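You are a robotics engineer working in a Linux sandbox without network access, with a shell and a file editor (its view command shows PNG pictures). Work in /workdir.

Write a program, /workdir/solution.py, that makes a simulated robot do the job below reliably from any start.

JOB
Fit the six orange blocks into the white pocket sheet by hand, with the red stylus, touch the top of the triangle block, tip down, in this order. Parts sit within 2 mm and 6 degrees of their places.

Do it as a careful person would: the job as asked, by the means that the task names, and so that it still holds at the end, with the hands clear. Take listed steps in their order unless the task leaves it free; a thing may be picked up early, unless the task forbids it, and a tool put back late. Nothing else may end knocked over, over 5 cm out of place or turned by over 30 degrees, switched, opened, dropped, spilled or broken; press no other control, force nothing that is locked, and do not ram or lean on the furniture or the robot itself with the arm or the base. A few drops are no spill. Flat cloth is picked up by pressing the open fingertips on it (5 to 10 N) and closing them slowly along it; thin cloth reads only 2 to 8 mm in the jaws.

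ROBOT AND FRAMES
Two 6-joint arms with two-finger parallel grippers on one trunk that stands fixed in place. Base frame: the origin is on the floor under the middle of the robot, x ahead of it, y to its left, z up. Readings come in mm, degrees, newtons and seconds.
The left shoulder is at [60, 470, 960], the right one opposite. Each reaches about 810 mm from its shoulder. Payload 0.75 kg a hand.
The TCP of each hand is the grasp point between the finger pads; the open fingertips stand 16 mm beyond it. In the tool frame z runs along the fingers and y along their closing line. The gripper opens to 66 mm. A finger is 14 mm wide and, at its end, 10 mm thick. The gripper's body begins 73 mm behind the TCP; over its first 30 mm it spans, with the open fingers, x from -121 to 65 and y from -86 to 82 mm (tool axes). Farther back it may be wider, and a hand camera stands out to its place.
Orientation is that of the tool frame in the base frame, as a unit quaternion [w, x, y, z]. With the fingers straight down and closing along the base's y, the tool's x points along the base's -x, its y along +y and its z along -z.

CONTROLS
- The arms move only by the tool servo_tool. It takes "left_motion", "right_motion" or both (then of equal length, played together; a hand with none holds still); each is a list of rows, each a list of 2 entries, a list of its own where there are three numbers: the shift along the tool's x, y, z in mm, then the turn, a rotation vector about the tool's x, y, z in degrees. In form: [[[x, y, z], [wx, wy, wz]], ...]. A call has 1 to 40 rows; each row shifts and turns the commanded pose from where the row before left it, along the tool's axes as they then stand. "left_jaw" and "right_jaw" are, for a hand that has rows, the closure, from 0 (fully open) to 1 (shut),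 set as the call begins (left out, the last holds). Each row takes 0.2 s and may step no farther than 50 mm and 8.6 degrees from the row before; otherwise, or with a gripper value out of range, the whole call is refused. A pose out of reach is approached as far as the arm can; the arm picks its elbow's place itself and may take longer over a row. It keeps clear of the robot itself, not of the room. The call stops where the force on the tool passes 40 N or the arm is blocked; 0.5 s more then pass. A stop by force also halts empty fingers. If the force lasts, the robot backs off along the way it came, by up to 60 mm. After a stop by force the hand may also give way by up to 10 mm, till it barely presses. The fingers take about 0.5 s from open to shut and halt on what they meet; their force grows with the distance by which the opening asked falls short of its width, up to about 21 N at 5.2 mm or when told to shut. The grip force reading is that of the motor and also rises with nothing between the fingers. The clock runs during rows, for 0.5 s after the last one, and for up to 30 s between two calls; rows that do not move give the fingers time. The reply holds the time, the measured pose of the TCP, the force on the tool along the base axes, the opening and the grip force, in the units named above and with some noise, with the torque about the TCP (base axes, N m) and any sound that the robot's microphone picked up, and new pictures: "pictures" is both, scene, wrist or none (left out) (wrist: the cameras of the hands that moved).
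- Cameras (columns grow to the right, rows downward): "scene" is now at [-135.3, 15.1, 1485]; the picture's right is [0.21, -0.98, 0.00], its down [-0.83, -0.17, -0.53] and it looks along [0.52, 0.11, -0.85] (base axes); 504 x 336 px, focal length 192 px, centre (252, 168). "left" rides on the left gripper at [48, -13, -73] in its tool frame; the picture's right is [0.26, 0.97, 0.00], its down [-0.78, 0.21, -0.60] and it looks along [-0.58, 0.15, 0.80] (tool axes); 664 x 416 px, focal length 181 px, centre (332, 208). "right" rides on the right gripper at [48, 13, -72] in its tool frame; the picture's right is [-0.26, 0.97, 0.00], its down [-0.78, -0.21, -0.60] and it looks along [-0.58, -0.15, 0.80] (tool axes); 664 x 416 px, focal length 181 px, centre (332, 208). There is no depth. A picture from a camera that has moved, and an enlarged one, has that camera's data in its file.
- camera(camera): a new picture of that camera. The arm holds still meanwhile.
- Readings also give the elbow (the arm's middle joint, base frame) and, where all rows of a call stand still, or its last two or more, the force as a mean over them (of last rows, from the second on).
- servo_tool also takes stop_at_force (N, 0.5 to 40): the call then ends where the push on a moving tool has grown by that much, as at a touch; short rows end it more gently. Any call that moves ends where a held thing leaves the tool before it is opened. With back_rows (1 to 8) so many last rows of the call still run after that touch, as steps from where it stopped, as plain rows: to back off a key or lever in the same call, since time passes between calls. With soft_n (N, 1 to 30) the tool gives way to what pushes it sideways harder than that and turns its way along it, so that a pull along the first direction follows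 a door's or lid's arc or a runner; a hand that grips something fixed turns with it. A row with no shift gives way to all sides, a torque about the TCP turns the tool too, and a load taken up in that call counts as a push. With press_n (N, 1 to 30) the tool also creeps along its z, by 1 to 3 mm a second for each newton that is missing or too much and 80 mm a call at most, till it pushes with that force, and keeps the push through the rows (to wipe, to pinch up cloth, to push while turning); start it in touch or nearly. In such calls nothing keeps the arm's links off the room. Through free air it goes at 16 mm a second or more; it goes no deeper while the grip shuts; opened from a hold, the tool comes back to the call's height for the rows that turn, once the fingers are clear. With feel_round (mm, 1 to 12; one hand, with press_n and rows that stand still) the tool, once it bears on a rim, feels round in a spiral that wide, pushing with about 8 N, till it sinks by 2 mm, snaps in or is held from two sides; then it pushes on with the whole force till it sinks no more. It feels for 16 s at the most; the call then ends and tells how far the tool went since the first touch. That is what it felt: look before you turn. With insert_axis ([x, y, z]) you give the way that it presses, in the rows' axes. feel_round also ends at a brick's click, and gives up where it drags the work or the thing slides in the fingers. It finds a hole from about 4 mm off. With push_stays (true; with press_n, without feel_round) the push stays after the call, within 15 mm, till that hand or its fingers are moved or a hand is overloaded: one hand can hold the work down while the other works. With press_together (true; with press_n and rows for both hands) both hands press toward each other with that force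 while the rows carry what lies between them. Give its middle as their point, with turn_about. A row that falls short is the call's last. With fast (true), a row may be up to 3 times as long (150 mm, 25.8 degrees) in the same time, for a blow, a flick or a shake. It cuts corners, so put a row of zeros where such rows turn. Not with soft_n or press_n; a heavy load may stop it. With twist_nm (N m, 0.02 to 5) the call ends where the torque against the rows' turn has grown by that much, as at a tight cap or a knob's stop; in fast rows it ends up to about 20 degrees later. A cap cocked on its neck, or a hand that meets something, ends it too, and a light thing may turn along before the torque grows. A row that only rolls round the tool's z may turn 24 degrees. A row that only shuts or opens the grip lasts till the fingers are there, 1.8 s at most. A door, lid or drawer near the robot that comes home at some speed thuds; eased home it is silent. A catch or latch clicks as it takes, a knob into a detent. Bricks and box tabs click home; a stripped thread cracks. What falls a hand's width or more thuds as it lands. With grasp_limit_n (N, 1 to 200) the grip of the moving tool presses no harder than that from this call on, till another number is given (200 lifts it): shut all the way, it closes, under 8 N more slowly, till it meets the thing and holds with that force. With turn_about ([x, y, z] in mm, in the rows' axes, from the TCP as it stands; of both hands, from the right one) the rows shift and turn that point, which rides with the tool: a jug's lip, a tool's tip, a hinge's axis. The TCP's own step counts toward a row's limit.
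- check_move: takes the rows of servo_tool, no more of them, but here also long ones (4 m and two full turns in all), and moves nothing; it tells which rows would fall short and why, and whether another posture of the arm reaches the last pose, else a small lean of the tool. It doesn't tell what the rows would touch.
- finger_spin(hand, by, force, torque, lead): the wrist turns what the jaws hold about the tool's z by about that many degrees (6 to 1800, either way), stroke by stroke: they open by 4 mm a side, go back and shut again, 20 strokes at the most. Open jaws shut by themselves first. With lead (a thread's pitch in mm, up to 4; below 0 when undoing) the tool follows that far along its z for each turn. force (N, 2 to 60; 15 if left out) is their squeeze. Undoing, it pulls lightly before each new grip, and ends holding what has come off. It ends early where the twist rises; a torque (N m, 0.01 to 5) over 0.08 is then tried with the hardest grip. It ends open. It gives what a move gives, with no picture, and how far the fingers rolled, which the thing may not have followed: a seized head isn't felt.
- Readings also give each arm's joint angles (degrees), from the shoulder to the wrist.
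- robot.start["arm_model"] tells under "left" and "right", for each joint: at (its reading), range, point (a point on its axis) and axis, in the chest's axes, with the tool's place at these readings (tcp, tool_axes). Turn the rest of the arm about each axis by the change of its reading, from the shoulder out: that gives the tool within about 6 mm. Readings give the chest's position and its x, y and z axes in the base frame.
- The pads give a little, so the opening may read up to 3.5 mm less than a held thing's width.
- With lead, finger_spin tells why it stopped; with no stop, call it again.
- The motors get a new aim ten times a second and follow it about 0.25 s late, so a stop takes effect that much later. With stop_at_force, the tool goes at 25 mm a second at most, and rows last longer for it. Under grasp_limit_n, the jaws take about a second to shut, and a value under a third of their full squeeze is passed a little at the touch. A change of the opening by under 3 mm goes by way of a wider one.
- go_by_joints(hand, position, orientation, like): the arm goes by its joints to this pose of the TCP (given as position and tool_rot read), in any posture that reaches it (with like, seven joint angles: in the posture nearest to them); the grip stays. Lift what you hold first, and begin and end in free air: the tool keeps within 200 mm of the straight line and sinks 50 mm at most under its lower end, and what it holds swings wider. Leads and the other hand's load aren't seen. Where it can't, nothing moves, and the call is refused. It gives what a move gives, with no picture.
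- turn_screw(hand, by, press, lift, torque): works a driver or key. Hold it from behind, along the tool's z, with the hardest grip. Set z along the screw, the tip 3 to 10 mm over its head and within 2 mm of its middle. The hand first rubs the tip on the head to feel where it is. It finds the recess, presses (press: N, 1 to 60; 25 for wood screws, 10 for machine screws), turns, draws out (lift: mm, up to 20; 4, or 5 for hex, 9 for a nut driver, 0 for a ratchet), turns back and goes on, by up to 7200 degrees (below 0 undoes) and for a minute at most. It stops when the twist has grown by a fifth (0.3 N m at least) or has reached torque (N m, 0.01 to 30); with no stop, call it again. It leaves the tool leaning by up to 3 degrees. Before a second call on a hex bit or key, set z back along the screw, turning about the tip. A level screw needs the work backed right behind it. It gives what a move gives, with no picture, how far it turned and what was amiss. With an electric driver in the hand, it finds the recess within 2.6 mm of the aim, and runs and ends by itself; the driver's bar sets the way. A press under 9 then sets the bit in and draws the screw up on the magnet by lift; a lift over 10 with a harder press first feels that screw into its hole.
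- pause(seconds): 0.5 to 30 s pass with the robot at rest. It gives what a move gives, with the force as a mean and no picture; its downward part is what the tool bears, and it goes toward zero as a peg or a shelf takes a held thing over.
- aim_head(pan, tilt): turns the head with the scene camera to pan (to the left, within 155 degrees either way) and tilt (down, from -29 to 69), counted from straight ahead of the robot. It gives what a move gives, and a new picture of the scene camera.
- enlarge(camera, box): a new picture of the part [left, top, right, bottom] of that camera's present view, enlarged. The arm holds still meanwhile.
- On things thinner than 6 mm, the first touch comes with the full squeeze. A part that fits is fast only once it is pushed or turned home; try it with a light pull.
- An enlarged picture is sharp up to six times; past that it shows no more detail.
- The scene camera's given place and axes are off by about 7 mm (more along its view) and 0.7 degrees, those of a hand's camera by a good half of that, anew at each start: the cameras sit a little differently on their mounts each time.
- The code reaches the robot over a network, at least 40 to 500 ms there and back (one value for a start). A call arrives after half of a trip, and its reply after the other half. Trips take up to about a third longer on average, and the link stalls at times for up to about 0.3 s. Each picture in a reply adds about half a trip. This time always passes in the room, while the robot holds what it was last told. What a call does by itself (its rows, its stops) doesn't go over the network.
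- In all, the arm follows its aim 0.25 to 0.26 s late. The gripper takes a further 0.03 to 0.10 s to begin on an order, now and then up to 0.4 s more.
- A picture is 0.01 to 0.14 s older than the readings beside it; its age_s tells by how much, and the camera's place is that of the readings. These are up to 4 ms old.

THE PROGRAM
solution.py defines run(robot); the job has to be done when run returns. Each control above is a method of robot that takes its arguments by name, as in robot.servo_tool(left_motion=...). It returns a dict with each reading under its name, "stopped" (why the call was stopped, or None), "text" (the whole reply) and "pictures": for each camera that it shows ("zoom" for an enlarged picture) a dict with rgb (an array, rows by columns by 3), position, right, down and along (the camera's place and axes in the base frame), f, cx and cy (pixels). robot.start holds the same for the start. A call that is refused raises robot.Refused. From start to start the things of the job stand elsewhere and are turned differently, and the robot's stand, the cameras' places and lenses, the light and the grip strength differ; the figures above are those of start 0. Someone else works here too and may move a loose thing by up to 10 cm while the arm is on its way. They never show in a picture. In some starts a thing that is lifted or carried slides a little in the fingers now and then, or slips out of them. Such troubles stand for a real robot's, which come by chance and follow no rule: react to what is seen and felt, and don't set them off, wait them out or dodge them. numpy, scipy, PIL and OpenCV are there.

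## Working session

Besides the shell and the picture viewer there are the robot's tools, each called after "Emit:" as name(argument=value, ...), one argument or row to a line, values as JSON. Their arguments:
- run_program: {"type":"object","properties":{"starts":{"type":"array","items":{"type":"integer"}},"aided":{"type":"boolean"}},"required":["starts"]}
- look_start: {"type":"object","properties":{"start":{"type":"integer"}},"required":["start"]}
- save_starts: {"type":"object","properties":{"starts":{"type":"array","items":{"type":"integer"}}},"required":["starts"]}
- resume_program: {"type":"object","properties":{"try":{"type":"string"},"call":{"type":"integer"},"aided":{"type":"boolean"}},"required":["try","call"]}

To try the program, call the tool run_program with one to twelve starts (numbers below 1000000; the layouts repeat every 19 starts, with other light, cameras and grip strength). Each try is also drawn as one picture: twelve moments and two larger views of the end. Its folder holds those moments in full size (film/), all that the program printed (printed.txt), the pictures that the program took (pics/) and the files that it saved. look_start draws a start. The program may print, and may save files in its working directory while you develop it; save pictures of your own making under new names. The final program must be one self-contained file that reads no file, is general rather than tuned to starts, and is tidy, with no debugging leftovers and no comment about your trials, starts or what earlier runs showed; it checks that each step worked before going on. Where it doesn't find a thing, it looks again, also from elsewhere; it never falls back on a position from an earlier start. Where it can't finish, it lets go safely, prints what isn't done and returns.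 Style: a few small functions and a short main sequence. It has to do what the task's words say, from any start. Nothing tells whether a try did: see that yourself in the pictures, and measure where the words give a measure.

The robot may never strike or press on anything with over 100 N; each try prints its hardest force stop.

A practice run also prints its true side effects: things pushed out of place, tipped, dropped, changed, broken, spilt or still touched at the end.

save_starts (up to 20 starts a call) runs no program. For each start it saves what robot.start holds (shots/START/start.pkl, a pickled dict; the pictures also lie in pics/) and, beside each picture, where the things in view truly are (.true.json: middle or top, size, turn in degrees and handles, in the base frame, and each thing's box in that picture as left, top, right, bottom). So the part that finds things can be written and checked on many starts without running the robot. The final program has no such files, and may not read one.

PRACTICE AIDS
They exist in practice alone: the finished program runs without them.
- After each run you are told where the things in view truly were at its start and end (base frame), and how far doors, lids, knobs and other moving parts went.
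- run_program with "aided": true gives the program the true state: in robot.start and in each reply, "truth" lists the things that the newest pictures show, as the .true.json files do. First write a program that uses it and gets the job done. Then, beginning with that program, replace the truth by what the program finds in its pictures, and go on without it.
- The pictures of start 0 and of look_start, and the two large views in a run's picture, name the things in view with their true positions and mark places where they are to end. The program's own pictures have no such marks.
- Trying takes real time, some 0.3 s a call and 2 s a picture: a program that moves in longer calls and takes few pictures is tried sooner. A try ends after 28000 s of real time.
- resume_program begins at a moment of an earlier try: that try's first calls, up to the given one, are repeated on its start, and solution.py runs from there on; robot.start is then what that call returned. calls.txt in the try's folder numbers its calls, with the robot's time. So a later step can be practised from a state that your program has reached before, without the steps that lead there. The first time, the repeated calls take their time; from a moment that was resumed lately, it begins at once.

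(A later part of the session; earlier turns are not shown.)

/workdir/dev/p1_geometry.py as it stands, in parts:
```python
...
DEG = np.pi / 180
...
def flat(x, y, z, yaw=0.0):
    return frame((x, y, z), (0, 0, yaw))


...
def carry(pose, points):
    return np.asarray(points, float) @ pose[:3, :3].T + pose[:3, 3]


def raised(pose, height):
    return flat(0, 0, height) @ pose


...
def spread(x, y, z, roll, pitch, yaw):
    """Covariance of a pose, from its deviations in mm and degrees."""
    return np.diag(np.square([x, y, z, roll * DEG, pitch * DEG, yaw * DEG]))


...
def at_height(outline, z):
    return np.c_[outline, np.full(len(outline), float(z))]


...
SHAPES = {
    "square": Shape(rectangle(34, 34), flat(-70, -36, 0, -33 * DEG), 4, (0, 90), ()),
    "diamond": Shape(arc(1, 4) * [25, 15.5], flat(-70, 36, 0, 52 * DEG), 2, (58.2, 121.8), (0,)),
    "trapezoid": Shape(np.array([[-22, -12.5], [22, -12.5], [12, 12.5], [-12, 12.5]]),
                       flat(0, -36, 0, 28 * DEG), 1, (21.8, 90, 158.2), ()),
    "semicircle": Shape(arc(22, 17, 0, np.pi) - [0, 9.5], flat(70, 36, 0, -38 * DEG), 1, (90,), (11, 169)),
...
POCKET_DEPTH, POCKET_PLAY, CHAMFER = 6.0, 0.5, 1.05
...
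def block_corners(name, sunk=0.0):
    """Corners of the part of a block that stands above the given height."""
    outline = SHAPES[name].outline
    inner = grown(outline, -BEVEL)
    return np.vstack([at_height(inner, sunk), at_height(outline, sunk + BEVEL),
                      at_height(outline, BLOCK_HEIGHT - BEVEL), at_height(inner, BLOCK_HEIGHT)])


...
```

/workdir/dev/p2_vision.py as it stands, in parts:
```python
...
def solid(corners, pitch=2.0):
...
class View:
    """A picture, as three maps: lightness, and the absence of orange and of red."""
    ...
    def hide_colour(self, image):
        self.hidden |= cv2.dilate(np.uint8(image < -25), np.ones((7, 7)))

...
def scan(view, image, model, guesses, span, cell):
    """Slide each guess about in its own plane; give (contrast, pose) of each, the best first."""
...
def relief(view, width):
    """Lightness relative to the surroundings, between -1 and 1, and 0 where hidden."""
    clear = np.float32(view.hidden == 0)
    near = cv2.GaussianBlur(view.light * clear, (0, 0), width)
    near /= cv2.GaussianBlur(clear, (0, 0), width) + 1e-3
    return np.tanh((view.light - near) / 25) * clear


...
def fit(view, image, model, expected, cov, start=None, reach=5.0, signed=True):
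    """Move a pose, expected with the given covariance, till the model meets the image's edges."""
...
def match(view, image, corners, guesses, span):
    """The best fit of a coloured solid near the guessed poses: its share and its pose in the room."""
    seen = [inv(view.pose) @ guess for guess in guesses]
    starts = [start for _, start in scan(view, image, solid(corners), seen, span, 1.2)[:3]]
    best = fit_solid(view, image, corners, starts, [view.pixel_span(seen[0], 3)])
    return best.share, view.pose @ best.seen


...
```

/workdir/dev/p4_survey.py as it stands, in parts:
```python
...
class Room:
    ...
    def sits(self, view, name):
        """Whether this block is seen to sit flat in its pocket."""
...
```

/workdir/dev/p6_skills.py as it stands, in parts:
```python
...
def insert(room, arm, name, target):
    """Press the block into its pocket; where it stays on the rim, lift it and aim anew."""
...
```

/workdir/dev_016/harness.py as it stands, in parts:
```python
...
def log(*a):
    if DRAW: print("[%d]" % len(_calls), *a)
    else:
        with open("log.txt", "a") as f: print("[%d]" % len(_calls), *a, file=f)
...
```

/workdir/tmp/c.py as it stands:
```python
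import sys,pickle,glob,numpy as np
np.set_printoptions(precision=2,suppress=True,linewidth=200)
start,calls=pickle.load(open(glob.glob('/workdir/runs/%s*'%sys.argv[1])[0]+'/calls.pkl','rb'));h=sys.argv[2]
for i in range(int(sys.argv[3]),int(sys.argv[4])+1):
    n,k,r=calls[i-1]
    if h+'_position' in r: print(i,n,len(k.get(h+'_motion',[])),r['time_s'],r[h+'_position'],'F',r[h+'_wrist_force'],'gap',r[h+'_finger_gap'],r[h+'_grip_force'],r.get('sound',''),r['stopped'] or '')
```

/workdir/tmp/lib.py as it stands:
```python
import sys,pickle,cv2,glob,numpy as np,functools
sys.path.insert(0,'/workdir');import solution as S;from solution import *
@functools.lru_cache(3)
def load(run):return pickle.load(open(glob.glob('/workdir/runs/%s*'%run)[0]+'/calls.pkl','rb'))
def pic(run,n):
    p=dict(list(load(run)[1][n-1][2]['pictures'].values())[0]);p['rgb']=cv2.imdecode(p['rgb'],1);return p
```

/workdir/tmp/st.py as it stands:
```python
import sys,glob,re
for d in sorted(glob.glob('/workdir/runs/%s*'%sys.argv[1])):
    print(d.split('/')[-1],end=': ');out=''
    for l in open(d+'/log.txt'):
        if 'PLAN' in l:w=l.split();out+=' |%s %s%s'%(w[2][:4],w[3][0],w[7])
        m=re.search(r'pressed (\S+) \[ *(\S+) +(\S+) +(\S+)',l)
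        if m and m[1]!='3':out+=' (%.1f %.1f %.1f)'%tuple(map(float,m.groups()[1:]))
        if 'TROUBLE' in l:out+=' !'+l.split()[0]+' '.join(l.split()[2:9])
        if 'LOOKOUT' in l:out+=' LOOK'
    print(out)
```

Emit:
run_program(
  starts=[17,18,14,2],
)

```text
start 17: the program ran to its end; ended at 648 s after 364 calls; force stops 0; side effects: none; picture: runs/017_start17/film.png
truly, at the start (base frame, mm): square block middle [515.0, -95.0, 763.0], turned -84.0 degrees; triangle block middle [496.0, -256.0, 759.0], turned -47.0 degrees; semicircle block middle [380.0, -83.0, 759.0], turned -88.0 degrees; pentagon block middle [517.0, -31.0, 763.0], turned -95.0 degrees; diamond block middle [466.0, -99.0, 763.0], turned -96.0 degrees; trapezoid block middle [624.0, -142.0, 759.0], turned -146.0 degrees; red stylus middle [598.0, -77.0, 808.0], turned -94.0 degrees; block tray middle [480.0, -95.0, 754.0], turned -90.0 degrees; pocket sheet middle [505.0, 145.0, 756.0], turned -90.0 degrees; stylus stand middle [599.0, -77.0, 772.0], turned -94.0 degrees; power switch middle [673.0, -123.0, 805.0], turned to 12.0 degrees (shut -12.0, open 12.0); right latch lever middle [671.0, -45.0, 822.0], turned to -0.0 degrees (shut 0.0, open 110.0)
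truly, at the end (base frame, mm): square block middle [472.0, 212.0, 765.0], turned 146.0 degrees; triangle block middle [549.0, 144.0, 765.0], turned -67.0 degrees; semicircle block middle [543.0, 71.0, 765.0], turned -128.0 degrees; pentagon block middle [472.0, 73.0, 765.0], turned -71.0 degrees; diamond block middle [544.0, 212.0, 765.0], turned -39.0 degrees; trapezoid block middle [471.0, 142.0, 765.0], turned -63.0 degrees; red stylus middle [598.0, -77.0, 808.0], turned -91.0 degrees
truly, parts that move: power switch turns from -12 (shut) to 12 (open) degrees: 12 at the start, 12 to 12 on the way, 12 at the end; right latch lever turns from 0 (shut) to 110 (open) degrees: -0 at the start, -0 to -0 on the way, -0 at the end; right latch loop turns from 0 (shut) to 170 (open) degrees: 0 at the start, 0 to 0 on the way, 0 at the end; left latch lever turns from 0 (shut) to 110 (open) degrees: -0 at the start, -0 to -0 on the way, -0 at the end; carrying handle turns from 0 (shut) to 90 (open) degrees: -0 at the start, -0 to -0 on the way, -0 at the end; stop button rim turns from 0 (shut) to 50 (open) degrees: -0 at the start, -0 to -0 on the way, -0 at the end; left latch loop turns from 0 (shut) to 170 (open) degrees: 0 at the start, 0 to 0 on the way, 0 at the end; emergency stop button slides from 0 (shut) to 4 (open) mm: -0 at the start, -0 to -0 on the way, -0 at the end
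Trouble: the left arm fell short: stopped in row 1 (left hand): the held thing left the tool; the commanded pose is now the measured one
Trouble: the stand is not where it was seen
Done.
real time 1121 s, calls 364, pictures 148

start 18: the program ran to its end; ended at 581 s after 360 calls; force stops 0; side effects: none; picture: runs/017_start18/film.png
truly, at the start (base frame, mm): square block middle [519.0, -177.0, 763.0], turned 107.0 degrees; triangle block middle [439.0, -285.0, 759.0], turned 93.0 degrees; semicircle block middle [446.0, -81.0, 763.0], turned -78.0 degrees; pentagon block middle [517.0, -81.0, 763.0], turned -95.0 degrees; diamond block middle [445.0, -145.0, 763.0], turned -6.0 degrees; trapezoid block middle [614.0, -250.0, 759.0], turned 80.0 degrees; block tray middle [480.0, -145.0, 754.0], turned -90.0 degrees; power switch middle [673.0, -173.0, 805.0], turned to 12.0 degrees (shut -12.0, open 12.0); stylus stand middle [622.0, -125.0, 772.0], turned -71.0 degrees; stop button rim middle [739.0, -196.0, 854.0], turned to -0.0 degrees (shut 0.0, open 50.0); emergency stop button middle [739.0, -196.0, 854.0], slid to -0.0 (shut 0.0, open 4.0); pocket sheet middle [505.0, 95.0, 756.0], turned -90.0 degrees; capture key middle [736.0, -369.0, 776.0], slid to -0.0 (shut 0.0, open 3.0); keypad cord middle [732.0, -300.0, 760.0]; teach key middle [736.0, -403.0, 776.0], slid to -0.0 (shut 0.0, open 3.0); calibrate key middle [736.0, -437.0, 776.0], slid to -0.0 (shut 0.0, open 3.0)
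truly, at the end (base frame, mm): square block middle [470.0, 165.0, 765.0], turned 147.0 degrees; triangle block middle [541.0, 88.0, 765.0], turned 174.0 degrees; semicircle block middle [543.0, 24.0, 765.0], turned -128.0 degrees; pentagon block middle [472.0, 25.0, 765.0], turned -70.0 degrees; diamond block middle [542.0, 165.0, 765.0], turned -38.0 degrees; trapezoid block middle [470.0, 95.0, 765.0], turned -62.0 degrees; red stylus middle [622.0, -125.0, 808.0], turned -62.0 degrees
truly, parts that move: power switch turns from -12 (shut) to 12 (open) degrees: 12 at the start, 12 to 12 on the way, 12 at the end; stop button rim turns from 0 (shut) to 50 (open) degrees: -0 at the start, -0 to -0 on the way, -0 at the end; emergency stop button slides from 0 (shut) to 4 (open) mm: -0 at the start, -0 to -0 on the way, -0 at the end; capture key slides from 0 (shut) to 3 (open) mm: -0 at the start, -0 to -0 on the way, -0 at the end; teach key slides from 0 (shut) to 3 (open) mm: -0 at the start, -0 to -0 on the way, -0 at the end; calibrate key slides from 0 (shut) to 3 (open) mm: -0 at the start, -0 to -0 on the way, -0 at the end; save key slides from 0 (shut) to 3 (open) mm: -0 at the start, -0 to -0 on the way, -0 at the end; left latch lever turns from 0 (shut) to 110 (open) degrees: -0 at the start, -0 to -0 on the way, -0 at the end
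Trouble: the left arm fell short: stopped in row 8 (left hand): the held thing left the tool; the commanded pose is now the measured one
Done.
real time 1060 s, calls 360, pictures 146

start 14: the program ran to its end; ended at 664 s after 375 calls; force stops 0; side effects: none; picture: runs/017_start14/film.png
truly, at the start (base frame, mm): square block middle [465.0, -195.0, 763.0], turned -84.0 degrees; triangle block middle [409.0, -221.0, 763.0], turned -83.0 degrees; semicircle block middle [332.0, -100.0, 759.0], turned 91.0 degrees; pentagon block middle [436.0, -129.0, 763.0], turned 33.0 degrees; diamond block middle [334.0, -185.0, 759.0], turned 96.0 degrees; trapezoid block middle [547.0, -306.0, 759.0], turned -171.0 degrees; red stylus middle [563.0, -204.0, 808.0], turned -88.0 degrees; pocket sheet middle [455.0, 45.0, 756.0], turned -90.0 degrees; carrying handle middle [619.0, 15.0, 789.0], turned to -0.0 degrees (shut 0.0, open 90.0); left latch lever middle [621.0, 175.0, 822.0], turned to -0.0 degrees (shut 0.0, open 110.0); block tray middle [430.0, -195.0, 754.0], turned -90.0 degrees; left latch loop middle [621.0, 175.0, 809.0], turned to 0.0 degrees (shut 0.0, open 170.0); right latch lever middle [621.0, -145.0, 822.0], turned to -0.0 degrees (shut 0.0, open 110.0); power switch middle [623.0, -223.0, 805.0], turned to 12.0 degrees (shut -12.0, open 12.0); stylus stand middle [563.0, -204.0, 772.0], turned -88.0 degrees; stop button rim middle [689.0, -246.0, 854.0], turned to -0.0 degrees (shut 0.0, open 50.0)
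truly, at the end (base frame, mm): square block middle [417.0, 115.0, 765.0], turned 147.0 degrees; triangle block middle [483.0, 49.0, 765.0], turned 54.0 degrees; semicircle block middle [489.0, -27.0, 765.0], turned -129.0 degrees; pentagon block middle [414.0, -24.0, 765.0], turned 74.0 degrees; diamond block middle [488.0, 115.0, 765.0], turned 142.0 degrees; trapezoid block middle [417.0, 44.0, 765.0], turned -62.0 degrees; red stylus middle [565.0, -204.0, 808.0], turned -98.0 degrees; block tray middle [428.0, -194.0, 754.0], turned -89.0 degrees
truly, parts that move: carrying handle turns from 0 (shut) to 90 (open) degrees: -0 at the start, -0 to -0 on the way, -0 at the end; left latch lever turns from 0 (shut) to 110 (open) degrees: -0 at the start, -0 to -0 on the way, -0 at the end; left latch loop turns from 0 (shut) to 170 (open) degrees: 0 at the start, 0 to 0 on the way, 0 at the end; right latch lever turns from 0 (shut) to 110 (open) degrees: -0 at the start, -0 to -0 on the way, -0 at the end; power switch turns from -12 (shut) to 12 (open) degrees: 12 at the start, 12 to 12 on the way, 12 at the end; stop button rim turns from 0 (shut) to 50 (open) degrees: -0 at the start, -0 to -0 on the way, -0 at the end; emergency stop button slides from 0 (shut) to 4 (open) mm: -0 at the start, -0 to -0 on the way, -0 at the end; capture key slides from 0 (shut) to 3 (open) mm: -0 at the start, -0 to -0 on the way, -0 at the end
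Done.
real time 1177 s, calls 375, pictures 158

start 2: the program ran to its end; ended at 683 s after 420 calls; force stops 0; side effects: none; picture: runs/017_start2/film.png
truly, at the start (base frame, mm): square block middle [471.0, -141.0, 763.0], turned -85.0 degrees; triangle block middle [331.0, -167.0, 759.0], turned 167.0 degrees; semicircle block middle [324.0, -94.0, 759.0], turned 96.0 degrees; pentagon block middle [473.0, -77.0, 763.0], turned -96.0 degrees; diamond block middle [401.0, -140.0, 763.0], turned -7.0 degrees; trapezoid block middle [446.0, -207.0, 763.0], turned 9.0 degrees; red stylus middle [559.0, -64.0, 808.0], turned -101.0 degrees; block tray middle [436.0, -140.0, 754.0], turned -91.0 degrees; power switch middle [623.0, -173.0, 805.0], turned to 12.0 degrees (shut -12.0, open 12.0); stop button rim middle [689.0, -196.0, 854.0], turned to -0.0 degrees (shut 0.0, open 50.0); emergency stop button middle [689.0, -196.0, 854.0], slid to -0.0 (shut 0.0, open 4.0); right latch lever middle [621.0, -95.0, 822.0], turned to -0.0 degrees (shut 0.0, open 110.0); right latch loop middle [621.0, -95.0, 809.0], turned to 0.0 degrees (shut 0.0, open 170.0); pocket sheet middle [455.0, 95.0, 756.0], turned -90.0 degrees; keypad cord middle [682.0, -300.0, 760.0]; capture key middle [686.0, -369.0, 776.0], slid to -0.0 (shut 0.0, open 3.0)
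truly, at the end (base frame, mm): square block middle [421.0, 171.0, 765.0], turned -34.0 degrees; triangle block middle [491.0, 93.0, 765.0], turned 173.0 degrees; semicircle block middle [492.0, 28.0, 765.0], turned -129.0 degrees; pentagon block middle [421.0, 32.0, 765.0], turned -71.0 degrees; diamond block middle [493.0, 169.0, 765.0], turned -39.0 degrees; trapezoid block middle [420.0, 101.0, 765.0], turned -63.0 degrees; red stylus middle [558.0, -61.0, 808.0], turned -103.0 degrees; block tray middle [436.0, -140.0, 754.0], turned -91.0 degrees
truly, parts that move: power switch turns from -12 (shut) to 12 (open) degrees: 12 at the start, 12 to 12 on the way, 12 at the end; stop button rim turns from 0 (shut) to 50 (open) degrees: -0 at the start, -0 to -0 on the way, -0 at the end; emergency stop button slides from 0 (shut) to 4 (open) mm: -0 at the start, -0 to -0 on the way, -0 at the end; right latch lever turns from 0 (shut) to 110 (open) degrees: -0 at the start, -0 to -0 on the way, -0 at the end; right latch loop turns from 0 (shut) to 170 (open) degrees: 0 at the start, 0 to 0 on the way, 0 at the end; capture key slides from 0 (shut) to 3 (open) mm: -0 at the start, -0 to -0 on the way, -0 at the end; left latch lever turns from 0 (shut) to 110 (open) degrees: -0 at the start, -0 to -0 on the way, -0 at the end; carrying handle turns from 0 (shut) to 90 (open) degrees: -0 at the start, -0 to -0 on the way, -0 at the end
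Done.
real time 1231 s, calls 420, pictures 162
```

```bash
cd /workdir; python3 tmp/st.py 017; grep "see stand\|see stylus\|held stylus" runs/017*/log.txt | cut -c5-140; grep -B6 -A3 "STOPPED" runs/017_start1[78]/log.txt | cut -c10-160
```

```text
017_start14:  |pent r0 (1.2 0.3 -0.9) |tria r24 (0.3 -0.8 0.3) |squa r0 |squa l0 (0.7 -0.4 -0.4) |squa l0 (0.8 -0.2 -0.5) |semi r16 (0.1 -1.1 -0.8) |trap r16 |trap l0 (0.9 1.0 3.9) (-0.1 0.3 -0.6) |pent r0 (0.2 0.2 -0.6) |diam r24 |diam l0 (-1.5 0.3 -0.2) |styl r36 (-0.6 -0.5 -1.0) (2.3 -0.3 -1.2) (0.4 0.4 2.0)
017_start17:  |tria r0 |tria l16 (-0.6 -1.1 4.4) (-0.1 -0.2 0.2) |diam r0 |diam l16 ![139]the left arm fell short: stopped in |pent r24 (1.3 -0.4 0.6) |squa r0 |squa l16 (0.5 -2.8 5.2) (-0.3 -0.3 -0.1) |trap r32 |trap l0 (0.1 0.5 -0.4) |semi r40 (-2.5 -0.1 4.6) (-2.2 0.2 5.2) (-0.3 -0.9 0.0) |styl l64 (-1.2 -1.0 0.8) ![351]the stand is not where it was (2.2 -0.6 1.7)
017_start18:  |pent r16 (0.6 -0.1 -0.1) |squa r16 |squa l0 (0.1 -1.5 3.7) (0.3 -0.3 0.1) |diam r16 |diam l0 (-1.3 0.8 -0.5) |trap r16 |trap l0 (0.3 1.4 3.7) (-0.4 1.3 -1.1) |semi r32 (-2.7 -2.5 4.7) (-2.1 0.3 2.9) |tria r16 |tria l8 ![313]the left arm fell short: stopped in |styl r48 (0.4 0.1 -0.1) (1.2 1.8 -0.2) (-0.1 0.4 2.5)
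017_start2:  |pent r8 (2.3 -0.6 3.9) (2.9 -1.5 4.6) (1.8 -0.7 3.9) (-0.8 0.6 -0.7) |semi r24 (-1.0 -0.6 -0.2) |trap r24 (-1.7 2.1 4.0) (-1.7 0.9 4.6) (-0.4 -0.1 -0.1) |squa r16 |squa l0 (0.1 -0.2 -0.4) |diam r16 |diam l0 (-0.1 -0.3 -0.9) |tria r16 |pent l0 (-0.3 0.1 -0.9) |pent l0 (0.0 -0.8 3.8) (0.0 0.6 -0.5) |tria l0 (0.8 0.9 4.3) (-0.6 -1.1 1.6) |styl r40 (0.6 0.1 -0.4) (2.8 0.7 -0.7) (-0.6 1.3 0.8)
/017_start14/log.txt:[340]   see stylus 0.73 [ 2.94  0.81 -0.06] [-0.09 -0.09 -0.  ]
/017_start14/log.txt:[342]   see stylus 0.73 [-0.52 -0.26  0.31] [-0.05 -0.15 -0.  ]
/017_start14/log.txt:[347]   held stylus 0.74 gap 11.3 [ 2.8  -0.92  0.08 -0.1   0.04  1.69]
/017_start14/log.txt:[350]   held stylus 0.94 gap 11.3 [-0.3   0.09  0.12  0.08 -0.01  0.71]
/017_start14/log.txt:[353]   held stylus 0.91 gap 11.3 [-0.04 -0.04 -0.19 -0.05 -0.01 -0.12]
/017_start14/log.txt:[360]   see stand 0.61 [ 0.71 -0.26 -2.01]
/017_start14/log.txt:[361]   held stylus 0.84 gap 10.6 [-3.04  0.58  0.93  0.13 -0.02  4.02]
/017_start14/log.txt:[364]   see stand 0.61 [ 0.16 -0.02  0.15]
/017_start14/log.txt:[365]   held stylus 0.79 gap 10.6 [0.04 0.09 0.   0.01 0.02 3.23]
/017_start17/log.txt:[329]   see stylus 0.97 [ 1.5  -1.2   0.18] [-0.15 -0.1   0.  ]
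/017_start17/log.txt:[332]   see stylus 0.86 [-0.33 -0.15 -0.52] [-0.01  0.03  0.  ]
/017_start17/log.txt:[338]   held stylus 0.95 gap 11.8 [ 1.72 -1.31  2.6   0.02 -0.13 -1.71]
/017_start17/log.txt:[341]   held stylus 0.99 gap 11.8 [ 0.14 -0.1  -0.25 -0.1   0.    2.07]
/017_start17/log.txt:[345]   held stylus 0.99 gap 11.8 [-0.08  0.    0.07 -0.05 -0.04 -3.26]
/017_start17/log.txt:[351]   see stand 0.00 [-7.43 -8.54 -0.03]
/017_start18/log.txt:[324]   see stylus 0.85 [ 2.96 -0.27 -0.19] [-0.21 -0.3   0.  ]
/017_start18/log.txt:[326]   see stylus 0.85 [-0.33 -0.15  0.32] [ 0.14 -0.14  0.  ]
/017_start18/log.txt:[331]   held stylus 0.96 gap 11.2 [-0.14  0.7   0.25 -0.26 -0.35 -2.47]
/017_start18/log.txt:[334]   held stylus 0.99 gap 11.2 [-0.1  -0.35 -0.14 -0.08 -0.11 -4.48]
/017_start18/log.txt:[338]   held stylus 0.99 gap 11.2 [ 0.01  0.11  0.02 -0.06 -0.03 -3.28]
/017_start18/log.txt:[345]   see stand 0.47 [ 0.26  0.83 -1.55]
/017_start18/log.txt:[346]   held stylus 0.97 gap 11.2 [-0.17 -0.38 -0.13  0.06  0.04  0.54]
/017_start18/log.txt:[349]   see stand 0.67 [ 0.03 -0.12 -0.74]
/017_start18/log.txt:[350]   held stylus 0.96 gap 11.2 [ 0.02  0.11 -0.04  0.05  0.01  0.33]
/017_start2/log.txt:[380]   see stylus 0.86 [0.37 1.56 0.15] [ 0.23  0.01 -0.  ]
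/017_start2/log.txt:[382]   see stylus 0.86 [-0.45 -0.18 -0.12] [ 0.06 -0.07 -0.  ]
/017_start2/log.txt:[388]   held stylus 0.98 gap 11.8 [ 2.41  0.76  0.08 -0.08 -0.03  4.79]
/017_start2/log.txt:[391]   held stylus 0.97 gap 11.8 [-0.02 -0.03 -0.06 -0.03 -0.04 -2.16]
/017_start2/log.txt:[397]   held stylus 0.99 gap 11.8 [-0.06  0.03 -0.03  0.02 -0.04  3.86]
/017_start2/log.txt:[405]   see stand 0.80 [ 0.38  1.6  -0.7 ]
/017_start2/log.txt:[406]   held stylus 0.98 gap 11.8 [-1.5  -0.44  0.16 -0.29 -0.01 -0.79]
/017_start2/log.txt:[409]   see stand 0.86 [ 0.18 -0.3   0.2 ]
/017_start2/log.txt:[410]   held stylus 0.98 gap 11.6 [-0.08  0.05  0.   -0.01 -0.   -1.65]
start17/log.txt-[132]   held diamond 0.96 gap 25.3 [-0.03  0.11 -0.04  0.05  0.07 -0.23]
start17/log.txt-[133]    settle 0.96 0.28 [ 0.1   0.12 -0.31 -0.18  0.24  0.14]
start17/log.txt-[134]   calib left share 0.79 [0.79 0.79 0.79] [-0.13 -0.25  0.12] [ 0.02  0.01 -0.01]
start17/log.txt-[135]   held diamond 0.96 gap 25.3 [-0.01 -0.03 -0.06  0.02  0.04 -0.01]
start17/log.txt-[136]    settle 1.13 0.37 [-0.16 -0.08  0.28  0.22 -0.39 -0.32]
start17/log.txt-[137]    settle 0.73 0.72 [ 0.07 -0.13  0.07 -0.15  0.14  0.07]
start17/log.txt:[138] STOPPED stopped in row 1 (left hand): the held thing left the tool; the commanded pose is now the measured one
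start17/log.txt-[138] LAG [ 0.03  1.11  0.25  0.23 -1.19 -0.38] [-30.99  54.12  67.28  12.56  47.06 -28.56]
start17/log.txt-[139] TROUBLE the left arm fell short: stopped in row 1 (left hand): the held thing left the tool; the commanded pose is now the measur
start17/log.txt-[145] sheet share 1.00

start18/log.txt-[306]   held triangle 0.98 gap 33.9 [ 0.07  0.22  0.25 -0.01  0.14 -0.09]
start18/log.txt-[307]    settle 3.21 3.71 [-0.12 -0.17 -0.32 -0.17 -0.13 -0.17]
start18/log.txt-[308]    settle 2.07 3.83 [ 0.04 -0.25 -0.21  0.05 -0.03 -0.23]
start18/log.txt-[309]    settle 1.72 1.90 [-0.14  0.08  0.16  0.21  0.09  0.24]
start18/log.txt-[310]   calib left share 0.82 [0.82 0.82 0.51] [-0.09  0.26 -0.1 ] [-0.    0.01  0.  ]
start18/log.txt-[311]   held triangle 0.94 gap 33.9 [-0.02  0.18  0.2   0.    0.1   0.06]
start18/log.txt:[312] STOPPED stopped in row 8 (left hand): the held thing left the tool; the commanded pose is now the measured one
start18/log.txt-[312] LAG [ 0.15  0.34 -0.07 -0.28  0.15  0.15] [-36.9   74.11  25.87  -4.02  71.75  30.41]
start18/log.txt-[313] TROUBLE the left arm fell short: stopped in row 8 (left hand): the held thing left the tool; the commanded pose is now the measur
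start18/log.txt-[319] sheet share 1.00
```

View /workdir/runs/017_start17/film.png

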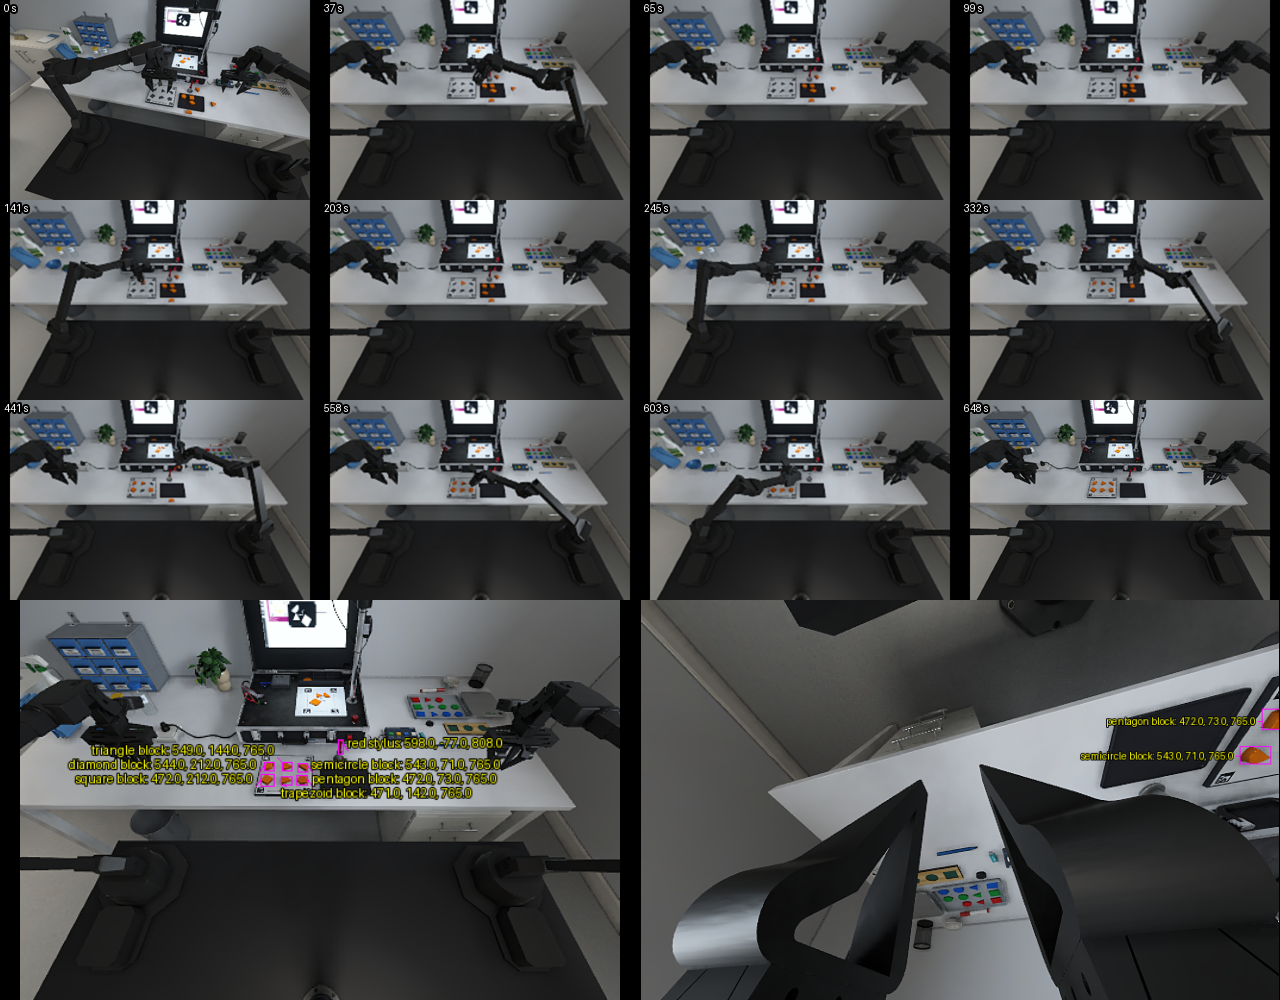

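```bash
cd /workdir && grep "sits? square\|sits? pent\|PLAN\|\]   square\|\]   pent" runs/017_start14/log.txt | cut -c1-100 | awk 'NR>6' | head -48; echo; grep "sits? pent\|PLAN\|\]   pent" runs/017_start2/log.txt | cut -c1-100 | awk 'NR>2'
```

```text
[59]   square 0.94 [ 468.4  -195.97  757.08] yaw 96.0 lean 0.1 next 0.36
[60] PLAN triangle right cost 5.9 tilt 24 [492.86  44.33 760.22]
[88]   sits? pentagon share 0.88 xy 1.6 z 1.7
[90]   square 0.96 [ 468.4  -195.97  757.09] yaw 96.0 lean 0.1 next 0.33
[91] PLAN square right cost 5.2 tilt 0 [378.98   9.06 766.22]
[112]   sits? pentagon share 0.87 xy 1.6 z 1.6
[115]   square 0.99 [379.4    9.37 763.99] yaw 40.0 lean 0.0 next 0.39
[116] PLAN square left cost 0.1 tilt 0 [420.75 114.16 760.22]
[142]   sits? square share 0.70 xy 1.4 z 2.2
[142]   sits? pentagon share 0.92 xy 1.6 z 1.6
[145]   square 0.66 [417.53 111.66 765.47] yaw 49.2 lean 16.6 next 0.34
[146] PLAN square left cost 0.0 tilt 0 [420.79 114.19 760.22]
[171]   sits? square share 0.73 xy 1.4 z 1.8
[171]   sits? pentagon share 0.92 xy 1.6 z 1.7
[174] PLAN semicircle right cost 6.3 tilt 16 [492.33 -24.83 760.22]
[199]   sits? square share 0.72 xy 1.3 z 1.6
[199]   sits? pentagon share 0.88 xy 1.6 z 1.8
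[202] PLAN trapezoid right cost 7.1 tilt 16 [377.72   9.67 766.22]
[224]   sits? square share 0.72 xy 1.4 z 1.8
[224]   sits? pentagon share 0.95 xy 1.8 z 1.9
[227] PLAN trapezoid left cost 0.6 tilt 0 [419.69  44.68 760.22]
[256]   sits? square share 0.81 xy 1.5 z 1.4
[256]   sits? pentagon share 0.86 xy 1.7 z 2.0
[258]   pentagon 0.70 [416.21 -25.75 764.9 ] yaw 0.7 lean 12.1 next 0.32
[259] PLAN pentagon right cost 0.1 tilt 0 [419.54 -24.6  760.22]
[285]   sits? square share 0.78 xy 1.5 z 1.6
[285]   sits? pentagon share 0.93 xy 1.6 z 1.6
[287] PLAN diamond right cost 14.8 tilt 24 [376.86  78.98 766.22]
[308]   sits? square share 0.78 xy 1.6 z 1.8
[308]   sits? pentagon share 0.97 xy 1.7 z 1.8
[310] PLAN diamond left cost 0.3 tilt 0 [490.92 113.71 760.22]
[335]   sits? square share 0.76 xy 1.6 z 1.9
[335]   sits? pentagon share 0.96 xy 1.5 z 1.5
[336] PLAN stylus right cost 1.7 tilt 36 [490.52  43.82 778.22]
[374]   sits? square share 0.79 xy 1.6 z 1.5
[374]   sits? pentagon share 0.90 xy 1.6 z 1.6

[32] PLAN pentagon right cost 1.1 tilt 8 [421.54  19.78 751.5 ]
[76]   sits? pentagon share 0.87 xy 1.3 z 1.0
[78] PLAN semicircle right cost 5.3 tilt 24 [495.48  22.35 751.5 ]
[102]   sits? pentagon share 0.90 xy 1.2 z 0.9
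[104] PLAN trapezoid right cost 5.6 tilt 24 [423.67  92.54 751.5 ]
[144]   sits? pentagon share 0.89 xy 1.4 z 1.2
[146] PLAN square right cost 6.6 tilt 16 [382.03  60.07 757.5 ]
[167]   sits? pentagon share 0.89 xy 1.4 z 1.2
[170] PLAN square left cost 0.1 tilt 0 [424.78 164.72 751.5 ]
[195]   sits? pentagon share 0.86 xy 1.2 z 0.8
[197] PLAN diamond right cost 6.9 tilt 16 [383.09  62.59 757.5 ]
[218]   sits? pentagon share 0.88 xy 1.2 z 0.9
[221] PLAN diamond left cost 0.4 tilt 0 [499.18 165.26 751.5 ]
[246]   sits? pentagon share 0.91 xy 1.7 z 1.9
[248] PLAN triangle right cost 7.2 tilt 16 [380.44  60.4  757.5 ]
[270]   sits? pentagon share 0.92 xy 1.8 z 2.0
[271]   pentagon 0.61 [417.78  24.67 756.74] yaw 73.2 lean 0.1 next 0.29
[272] PLAN pentagon left cost 0.2 tilt 0 [422.13  25.01 751.5 ]
[301]   sits? pentagon share 0.84 xy 1.9 z 2.5
[302]   pentagon 0.72 [420.16  25.84 756.05] yaw 74.0 lean 11.2 next 0.27
[303] PLAN pentagon left cost 0.2 tilt 0 [423.53  25.9  751.5 ]
[336]   sits? pentagon share 0.95 xy 1.2 z 0.7
[338] PLAN triangle left cost 0.5 tilt 0 [497.4   96.89 751.5 ]
[375]   sits? pentagon share 0.95 xy 1.2 z 0.6
[376] PLAN stylus right cost 2.3 tilt 40 [495.08  94.25 769.5 ]
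[419]   sits? pentagon share 0.95 xy 1.2 z 0.6
```

```bash
cd /workdir && python3 - <<'EOF'
import glob,re,numpy as np
for d in sorted(glob.glob('runs/01[67]*')):
    out='';first=False
    for l in open(d+'/log.txt'):
        if 'gripped' in l:first=True
        m=re.match(r'\[(\d+)\] +held (\w+) (\S+) gap (\S+) \[(.*)\]',l)
        if m:
            v=np.array(m[5].split(),float)
            if (not first and (abs(v[:3]).max()>1.5 or abs(v[3:5]).max()>3)) or float(m[3])<.75:out+=' | %s %s %s %s'%(m[1],m[2][:4],m[3],v.round(1).tolist())
            first=False
    print(d[5:],out)
EOF
python3 tmp/c.py 017_start17 left 120 146 | cut -c1-150;  python3 tmp/c.py 017_start18 left 296 314 | cut -c1-150
```

```text
016_start13  | 204 tria 0.63 [-0.4, -0.8, 0.1, -0.5, 0.3, -0.0]
016_start17  | 69 tria 0.62 [-0.3, -0.4, -0.1, 0.2, -0.0, 0.4] | 283 trap 0.98 [-0.6, -1.8, -0.7, -0.8, -0.2, -1.2]
016_start5  | 227 tria 0.98 [2.4, 0.6, 1.0, -0.6, 2.3, -0.3] | 280 trap 1.00 [-0.5, -1.6, -1.6, 1.1, -0.7, -0.4]
016_start9  | 129 tria 0.61 [-0.4, 0.5, 1.4, -0.5, -0.2, 0.2] | 344 styl 0.90 [-1.5, 1.5, -0.3, 0.7, 0.8, -2.3]
017_start14  | 155 squa 0.71 [0.3, 0.5, -0.1, 0.1, -0.0, -0.2] | 347 styl 0.74 [2.8, -0.9, 0.1, -0.1, 0.0, 1.7] | 361 styl 0.84 [-3.0, 0.6, 0.9, 0.1, -0.0, 4.0]
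017_start17  | 227 squa 0.98 [0.1, -0.8, -1.9, -2.9, -0.3, 0.4] | 252 trap 0.95 [-0.8, 0.1, -3.9, -0.1, 1.7, -0.3]
017_start18  | 132 diam 0.85 [-0.6, -0.3, -3.2, -0.0, 0.0, 0.4] | 247 semi 0.97 [-1.5, 0.4, -3.9, 0.4, 3.5, -2.4]
017_start2  | 281 pent 0.65 [-0.2, -1.3, -0.0, 0.0, 0.0, 0.1]
120 servo_tool 19 223.7 [450.8, -28.0, 813.4] F [-3.5, 5.4, 0.1] gap 40.1 0.0  
122 servo_tool 7 226.5 [447.6, -26.3, 789.3] F [-0.8, 0.4, 1.1] gap 40.1 0.1  
124 servo_tool 7 229.3 [448.7, -28.5, 791.8] F [0.0, 0.3, 0.8] gap 40.1 0.1  
125 servo_tool 6 231.2 [448.3, -27.5, 777.3] F [-0.3, -0.7, 1.8] gap 40.1 0.0  
126 servo_tool 4 232.8 [448.2, -27.7, 777.2] F [0.8, 0.3, -0.1] gap 25.3 21.8  
128 servo_tool 2 234.7 [449.9, -28.4, 813.0] F [1.3, -2.4, -2.8] gap 25.3 21.8  
129 servo_tool 9 237.3 [547.0, 217.6, 811.9] F [4.9, -2.7, -2.5] gap 25.3 21.3  
130 servo_tool 1 238.2 [545.6, 218.7, 808.4] F [-0.8, 0.1, 0.8] gap 25.3 22.4  
133 servo_tool 7 241.8 [542.6, 216.5, 793.5] F [0.3, 0.0, 1.1] gap 25.3 22.0  
136 servo_tool 7 245.2 [544.2, 217.9, 791.6] F [0.5, -0.5, 1.0] gap 25.3 21.8  
137 servo_tool 7 247.4 [543.9, 216.3, 790.5] F [-0.7, -1.0, 2.5] gap 0.0 17.4  
138 servo_tool 6 248.3 [544.1, 216.2, 790.2] F [-0.6, -0.8, 2.5] gap 0.0 16.7  stopped in row 1 (left hand): the held thing left the tool; the command
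139 go_by_joints 0 249.2 [544.1, 216.2, 790.3] F [-0.7, -0.2, 0.3] gap 0.0 16.3  
140 servo_tool 4 251.0 [544.0, 216.0, 790.4] F [-0.6, -0.3, -0.6] gap 36.2 0.0  
141 servo_tool 4 252.5 [543.7, 216.0, 820.6] F [0.9, -0.1, -2.4] gap 36.2 0.0  
142 servo_tool 14 256.1 [306.8, 478.0, 1025.0] F [-0.3, -0.7, -1.8] gap 36.2 0.1  
143 go_by_joints 0 257.0 [306.6, 478.1, 1025.4] F [0.2, -0.4, -0.1] gap 36.2 0.1  
144 aim_head 0 258.2 [306.6, 478.2, 1025.4] F [1.5, 0.0, 0.8] gap 36.2 0.1  
296 servo_tool 8 483.8 [429.2, 55.8, 800.9] F [-0.7, 0.2, 0.7] gap 49.3 0.0  
298 servo_tool 8 486.4 [428.0, 55.4, 800.7] F [-0.6, 0.9, 1.2] gap 49.3 0.1  
299 servo_tool 7 488.6 [429.5, 54.2, 788.5] F [1.0, -0.6, 1.8] gap 49.3 0.1  
300 servo_tool 4 490.0 [430.0, 54.6, 787.9] F [0.3, -0.6, 0.4] gap 33.9 33.2  
302 servo_tool 1 491.4 [431.6, 52.8, 814.6] F [-0.2, -0.9, -2.1] gap 33.9 33.0  
303 servo_tool 4 492.9 [546.5, 91.5, 813.9] F [-6.6, 4.0, 0.8] gap 33.9 33.4  
304 servo_tool 1 493.7 [544.8, 92.6, 806.5] F [0.0, -0.7, 0.5] gap 33.9 32.9  
307 servo_tool 8 497.1 [545.1, 92.5, 790.3] F [-2.2, 1.2, 1.2] gap 33.9 33.0  
308 servo_tool 8 499.3 [544.1, 90.2, 790.2] F [-4.9, 3.4, 0.3] gap 33.9 32.9  
309 servo_tool 8 501.5 [547.4, 89.5, 796.0] F [1.3, -1.3, 0.3] gap 33.9 33.3  
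312 servo_tool 8 505.2 [546.6, 88.0, 794.7] F [-2.0, 1.3, 0.2] gap 0.0 24.3  stopped in row 8 (left hand): the held thing left the tool; the commanded
313 go_by_joints 0 506.0 [545.9, 88.6, 796.4] F [-4.6, 2.9, 0.3] gap 0.0 23.9  
314 servo_tool 4 507.6 [546.1, 88.6, 791.5] F [4.5, -5.1, -0.7] gap 44.9 0.0  
```

```bash
cd /workdir
cat > tmp/b6.py <<'EOF'
import sys,re,ast;sys.path.insert(0,'/workdir/tmp')
from lib import *
items=[]
for run in ('016_start13','016_start5','016_start9','017_start14','017_start2','017_start17','017_start18'):
    L=open(glob.glob('/workdir/runs/%s*'%run)[0]+'/log.txt').read().split('\n');k=0
    for l in L:
        m=re.match(r'\[(\d+)\] sheet share',l)
        if m:n=int(m[1])
        m=re.match(r'\[\d+\] survey: sheet \[(.*?)\] (\S+) seated (\[.*?\])',l)
        if m:
            k+=1;names=ast.literal_eval(m[3])
            if not names or k%2:continue
            p=pic(run,n);v=View(p);v.hide_colour(v.orange)
            s=inv(v.pose)@flat(*map(float,m[1].split()),float(m[2])*DEG)
            s=scan(v,relief(v,12),sheet_sketch,[s],25,1.5)[0][1]
            r=fit(v,v.light,sheet_model,s,spread(30,30,30,3,3,5),reach=6)
            if r.share>.8:items.append((run,n,p,r.seen,names))
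pickle.dump(items,open('/workdir/tmp/sits.pkl','wb'));print(len(items))
EOF
python3 tmp/b6.py; cat > tmp/b7.py <<'EOF'
import sys;sys.path.insert(0,'/workdir/tmp')
from lib import *
items=pickle.load(open('/workdir/tmp/sits.pkl','rb'));res={}
for run,n,p,seen,names in items:
    v=View(p)
    for name in names:
        for sunk in (6,5,4.5,4):
          for lift in ((0,) if sunk!=4.5 else (0,3,5)):
            e=raised(SHAPES[name].pocket,-POCKET_DEPTH-lift);e=seen@e
            r=fit(v,v.orange,solid(block_corners(name,sunk+lift)),e,spread(.6,.6,2,4,4,2))
            top=at_height(SHAPES[name].outline,18);off=carry(inv(e)@r.seen,top)-top
            res.setdefault((sunk,lift),{}).setdefault(name,[]).append((r.share,abs(off[:,:2]).max(),off[:,2].max()))
for k,d in res.items():
    print(k,*['%s s%.2f/%.2f xy%.1f/%.1f z%.1f/%.1f/%.1f|'%(nm[:3],(a:=np.array(x))[:,0].mean(),a[:,0].min(),a[:,1].mean(),a[:,1].max(),a[:,2].min(),a[:,2].mean(),a[:,2].max()) for nm,x in sorted(d.items())])
EOF
python3 tmp/b7.py
```

```text
36
(6, 0) dia s0.84/0.76 xy1.2/1.5 z0.5/1.0/1.9| pen s0.93/0.88 xy1.3/1.7 z0.2/1.1/1.8| sem s0.94/0.88 xy1.1/1.3 z-0.3/0.2/0.6| squ s0.88/0.72 xy1.2/1.6 z-0.1/1.1/2.2| tra s0.92/0.73 xy1.2/2.0 z0.2/0.7/1.6| tri s0.95/0.85 xy1.0/1.5 z-0.5/0.5/1.3|
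(5, 0) dia s0.96/0.83 xy0.5/0.8 z-0.6/0.0/1.2| pen s0.94/0.85 xy0.6/0.9 z-0.8/0.1/0.9| sem s0.97/0.92 xy0.5/0.9 z-0.8/-0.3/0.3| squ s0.96/0.86 xy0.7/1.1 z-1.0/0.5/1.5| tra s1.00/0.99 xy0.6/1.3 z-0.8/0.2/1.2| tri s1.00/1.00 xy0.4/1.1 z-1.0/-0.3/0.3|
(4.5, 0) dia s0.96/0.93 xy0.4/0.9 z-0.6/-0.1/0.8| pen s0.95/0.83 xy0.4/0.6 z-0.6/-0.1/0.4| sem s0.97/0.91 xy0.5/1.0 z-0.5/-0.2/0.4| squ s0.97/0.94 xy0.5/0.8 z-0.9/0.3/1.1| tra s1.00/1.00 xy0.5/0.7 z-0.9/0.0/0.8| tri s1.00/1.00 xy0.3/1.1 z-0.9/-0.3/0.1|
(4.5, 3) dia s0.62/0.44 xy1.1/1.5 z-0.5/2.4/3.6| pen s0.78/0.62 xy1.5/1.9 z2.0/3.6/4.6| sem s0.69/0.60 xy0.9/1.5 z-0.3/2.0/3.2| squ s0.62/0.50 xy1.3/1.8 z-0.2/3.4/4.6| tra s0.63/0.58 xy0.5/0.8 z-0.5/0.4/2.7| tri s0.68/0.64 xy0.8/1.7 z0.1/1.0/3.0|
(4.5, 5) dia s0.53/0.48 xy0.4/0.6 z-0.5/-0.2/0.2| pen s0.59/0.57 xy0.4/0.8 z-0.7/-0.1/0.7| sem s0.61/0.49 xy0.3/0.6 z-0.4/0.0/0.6| squ s0.52/0.49 xy0.3/0.6 z-0.6/-0.2/0.3| tra s0.60/0.56 xy0.6/1.1 z-0.4/0.0/0.4| tri s0.51/0.40 xy0.6/1.3 z-0.4/-0.0/0.3|
(4, 0) dia s0.98/0.94 xy0.7/1.3 z-0.3/0.2/0.7| pen s0.95/0.82 xy0.6/0.9 z-0.3/-0.0/0.5| sem s0.94/0.84 xy0.7/1.2 z-0.1/0.2/0.9| squ s0.97/0.93 xy0.4/0.8 z-0.5/0.2/0.6| tra s0.99/0.94 xy0.7/1.3 z-0.6/0.0/0.5| tri s0.99/0.89 xy0.5/1.3 z-0.5/0.0/0.5|
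```

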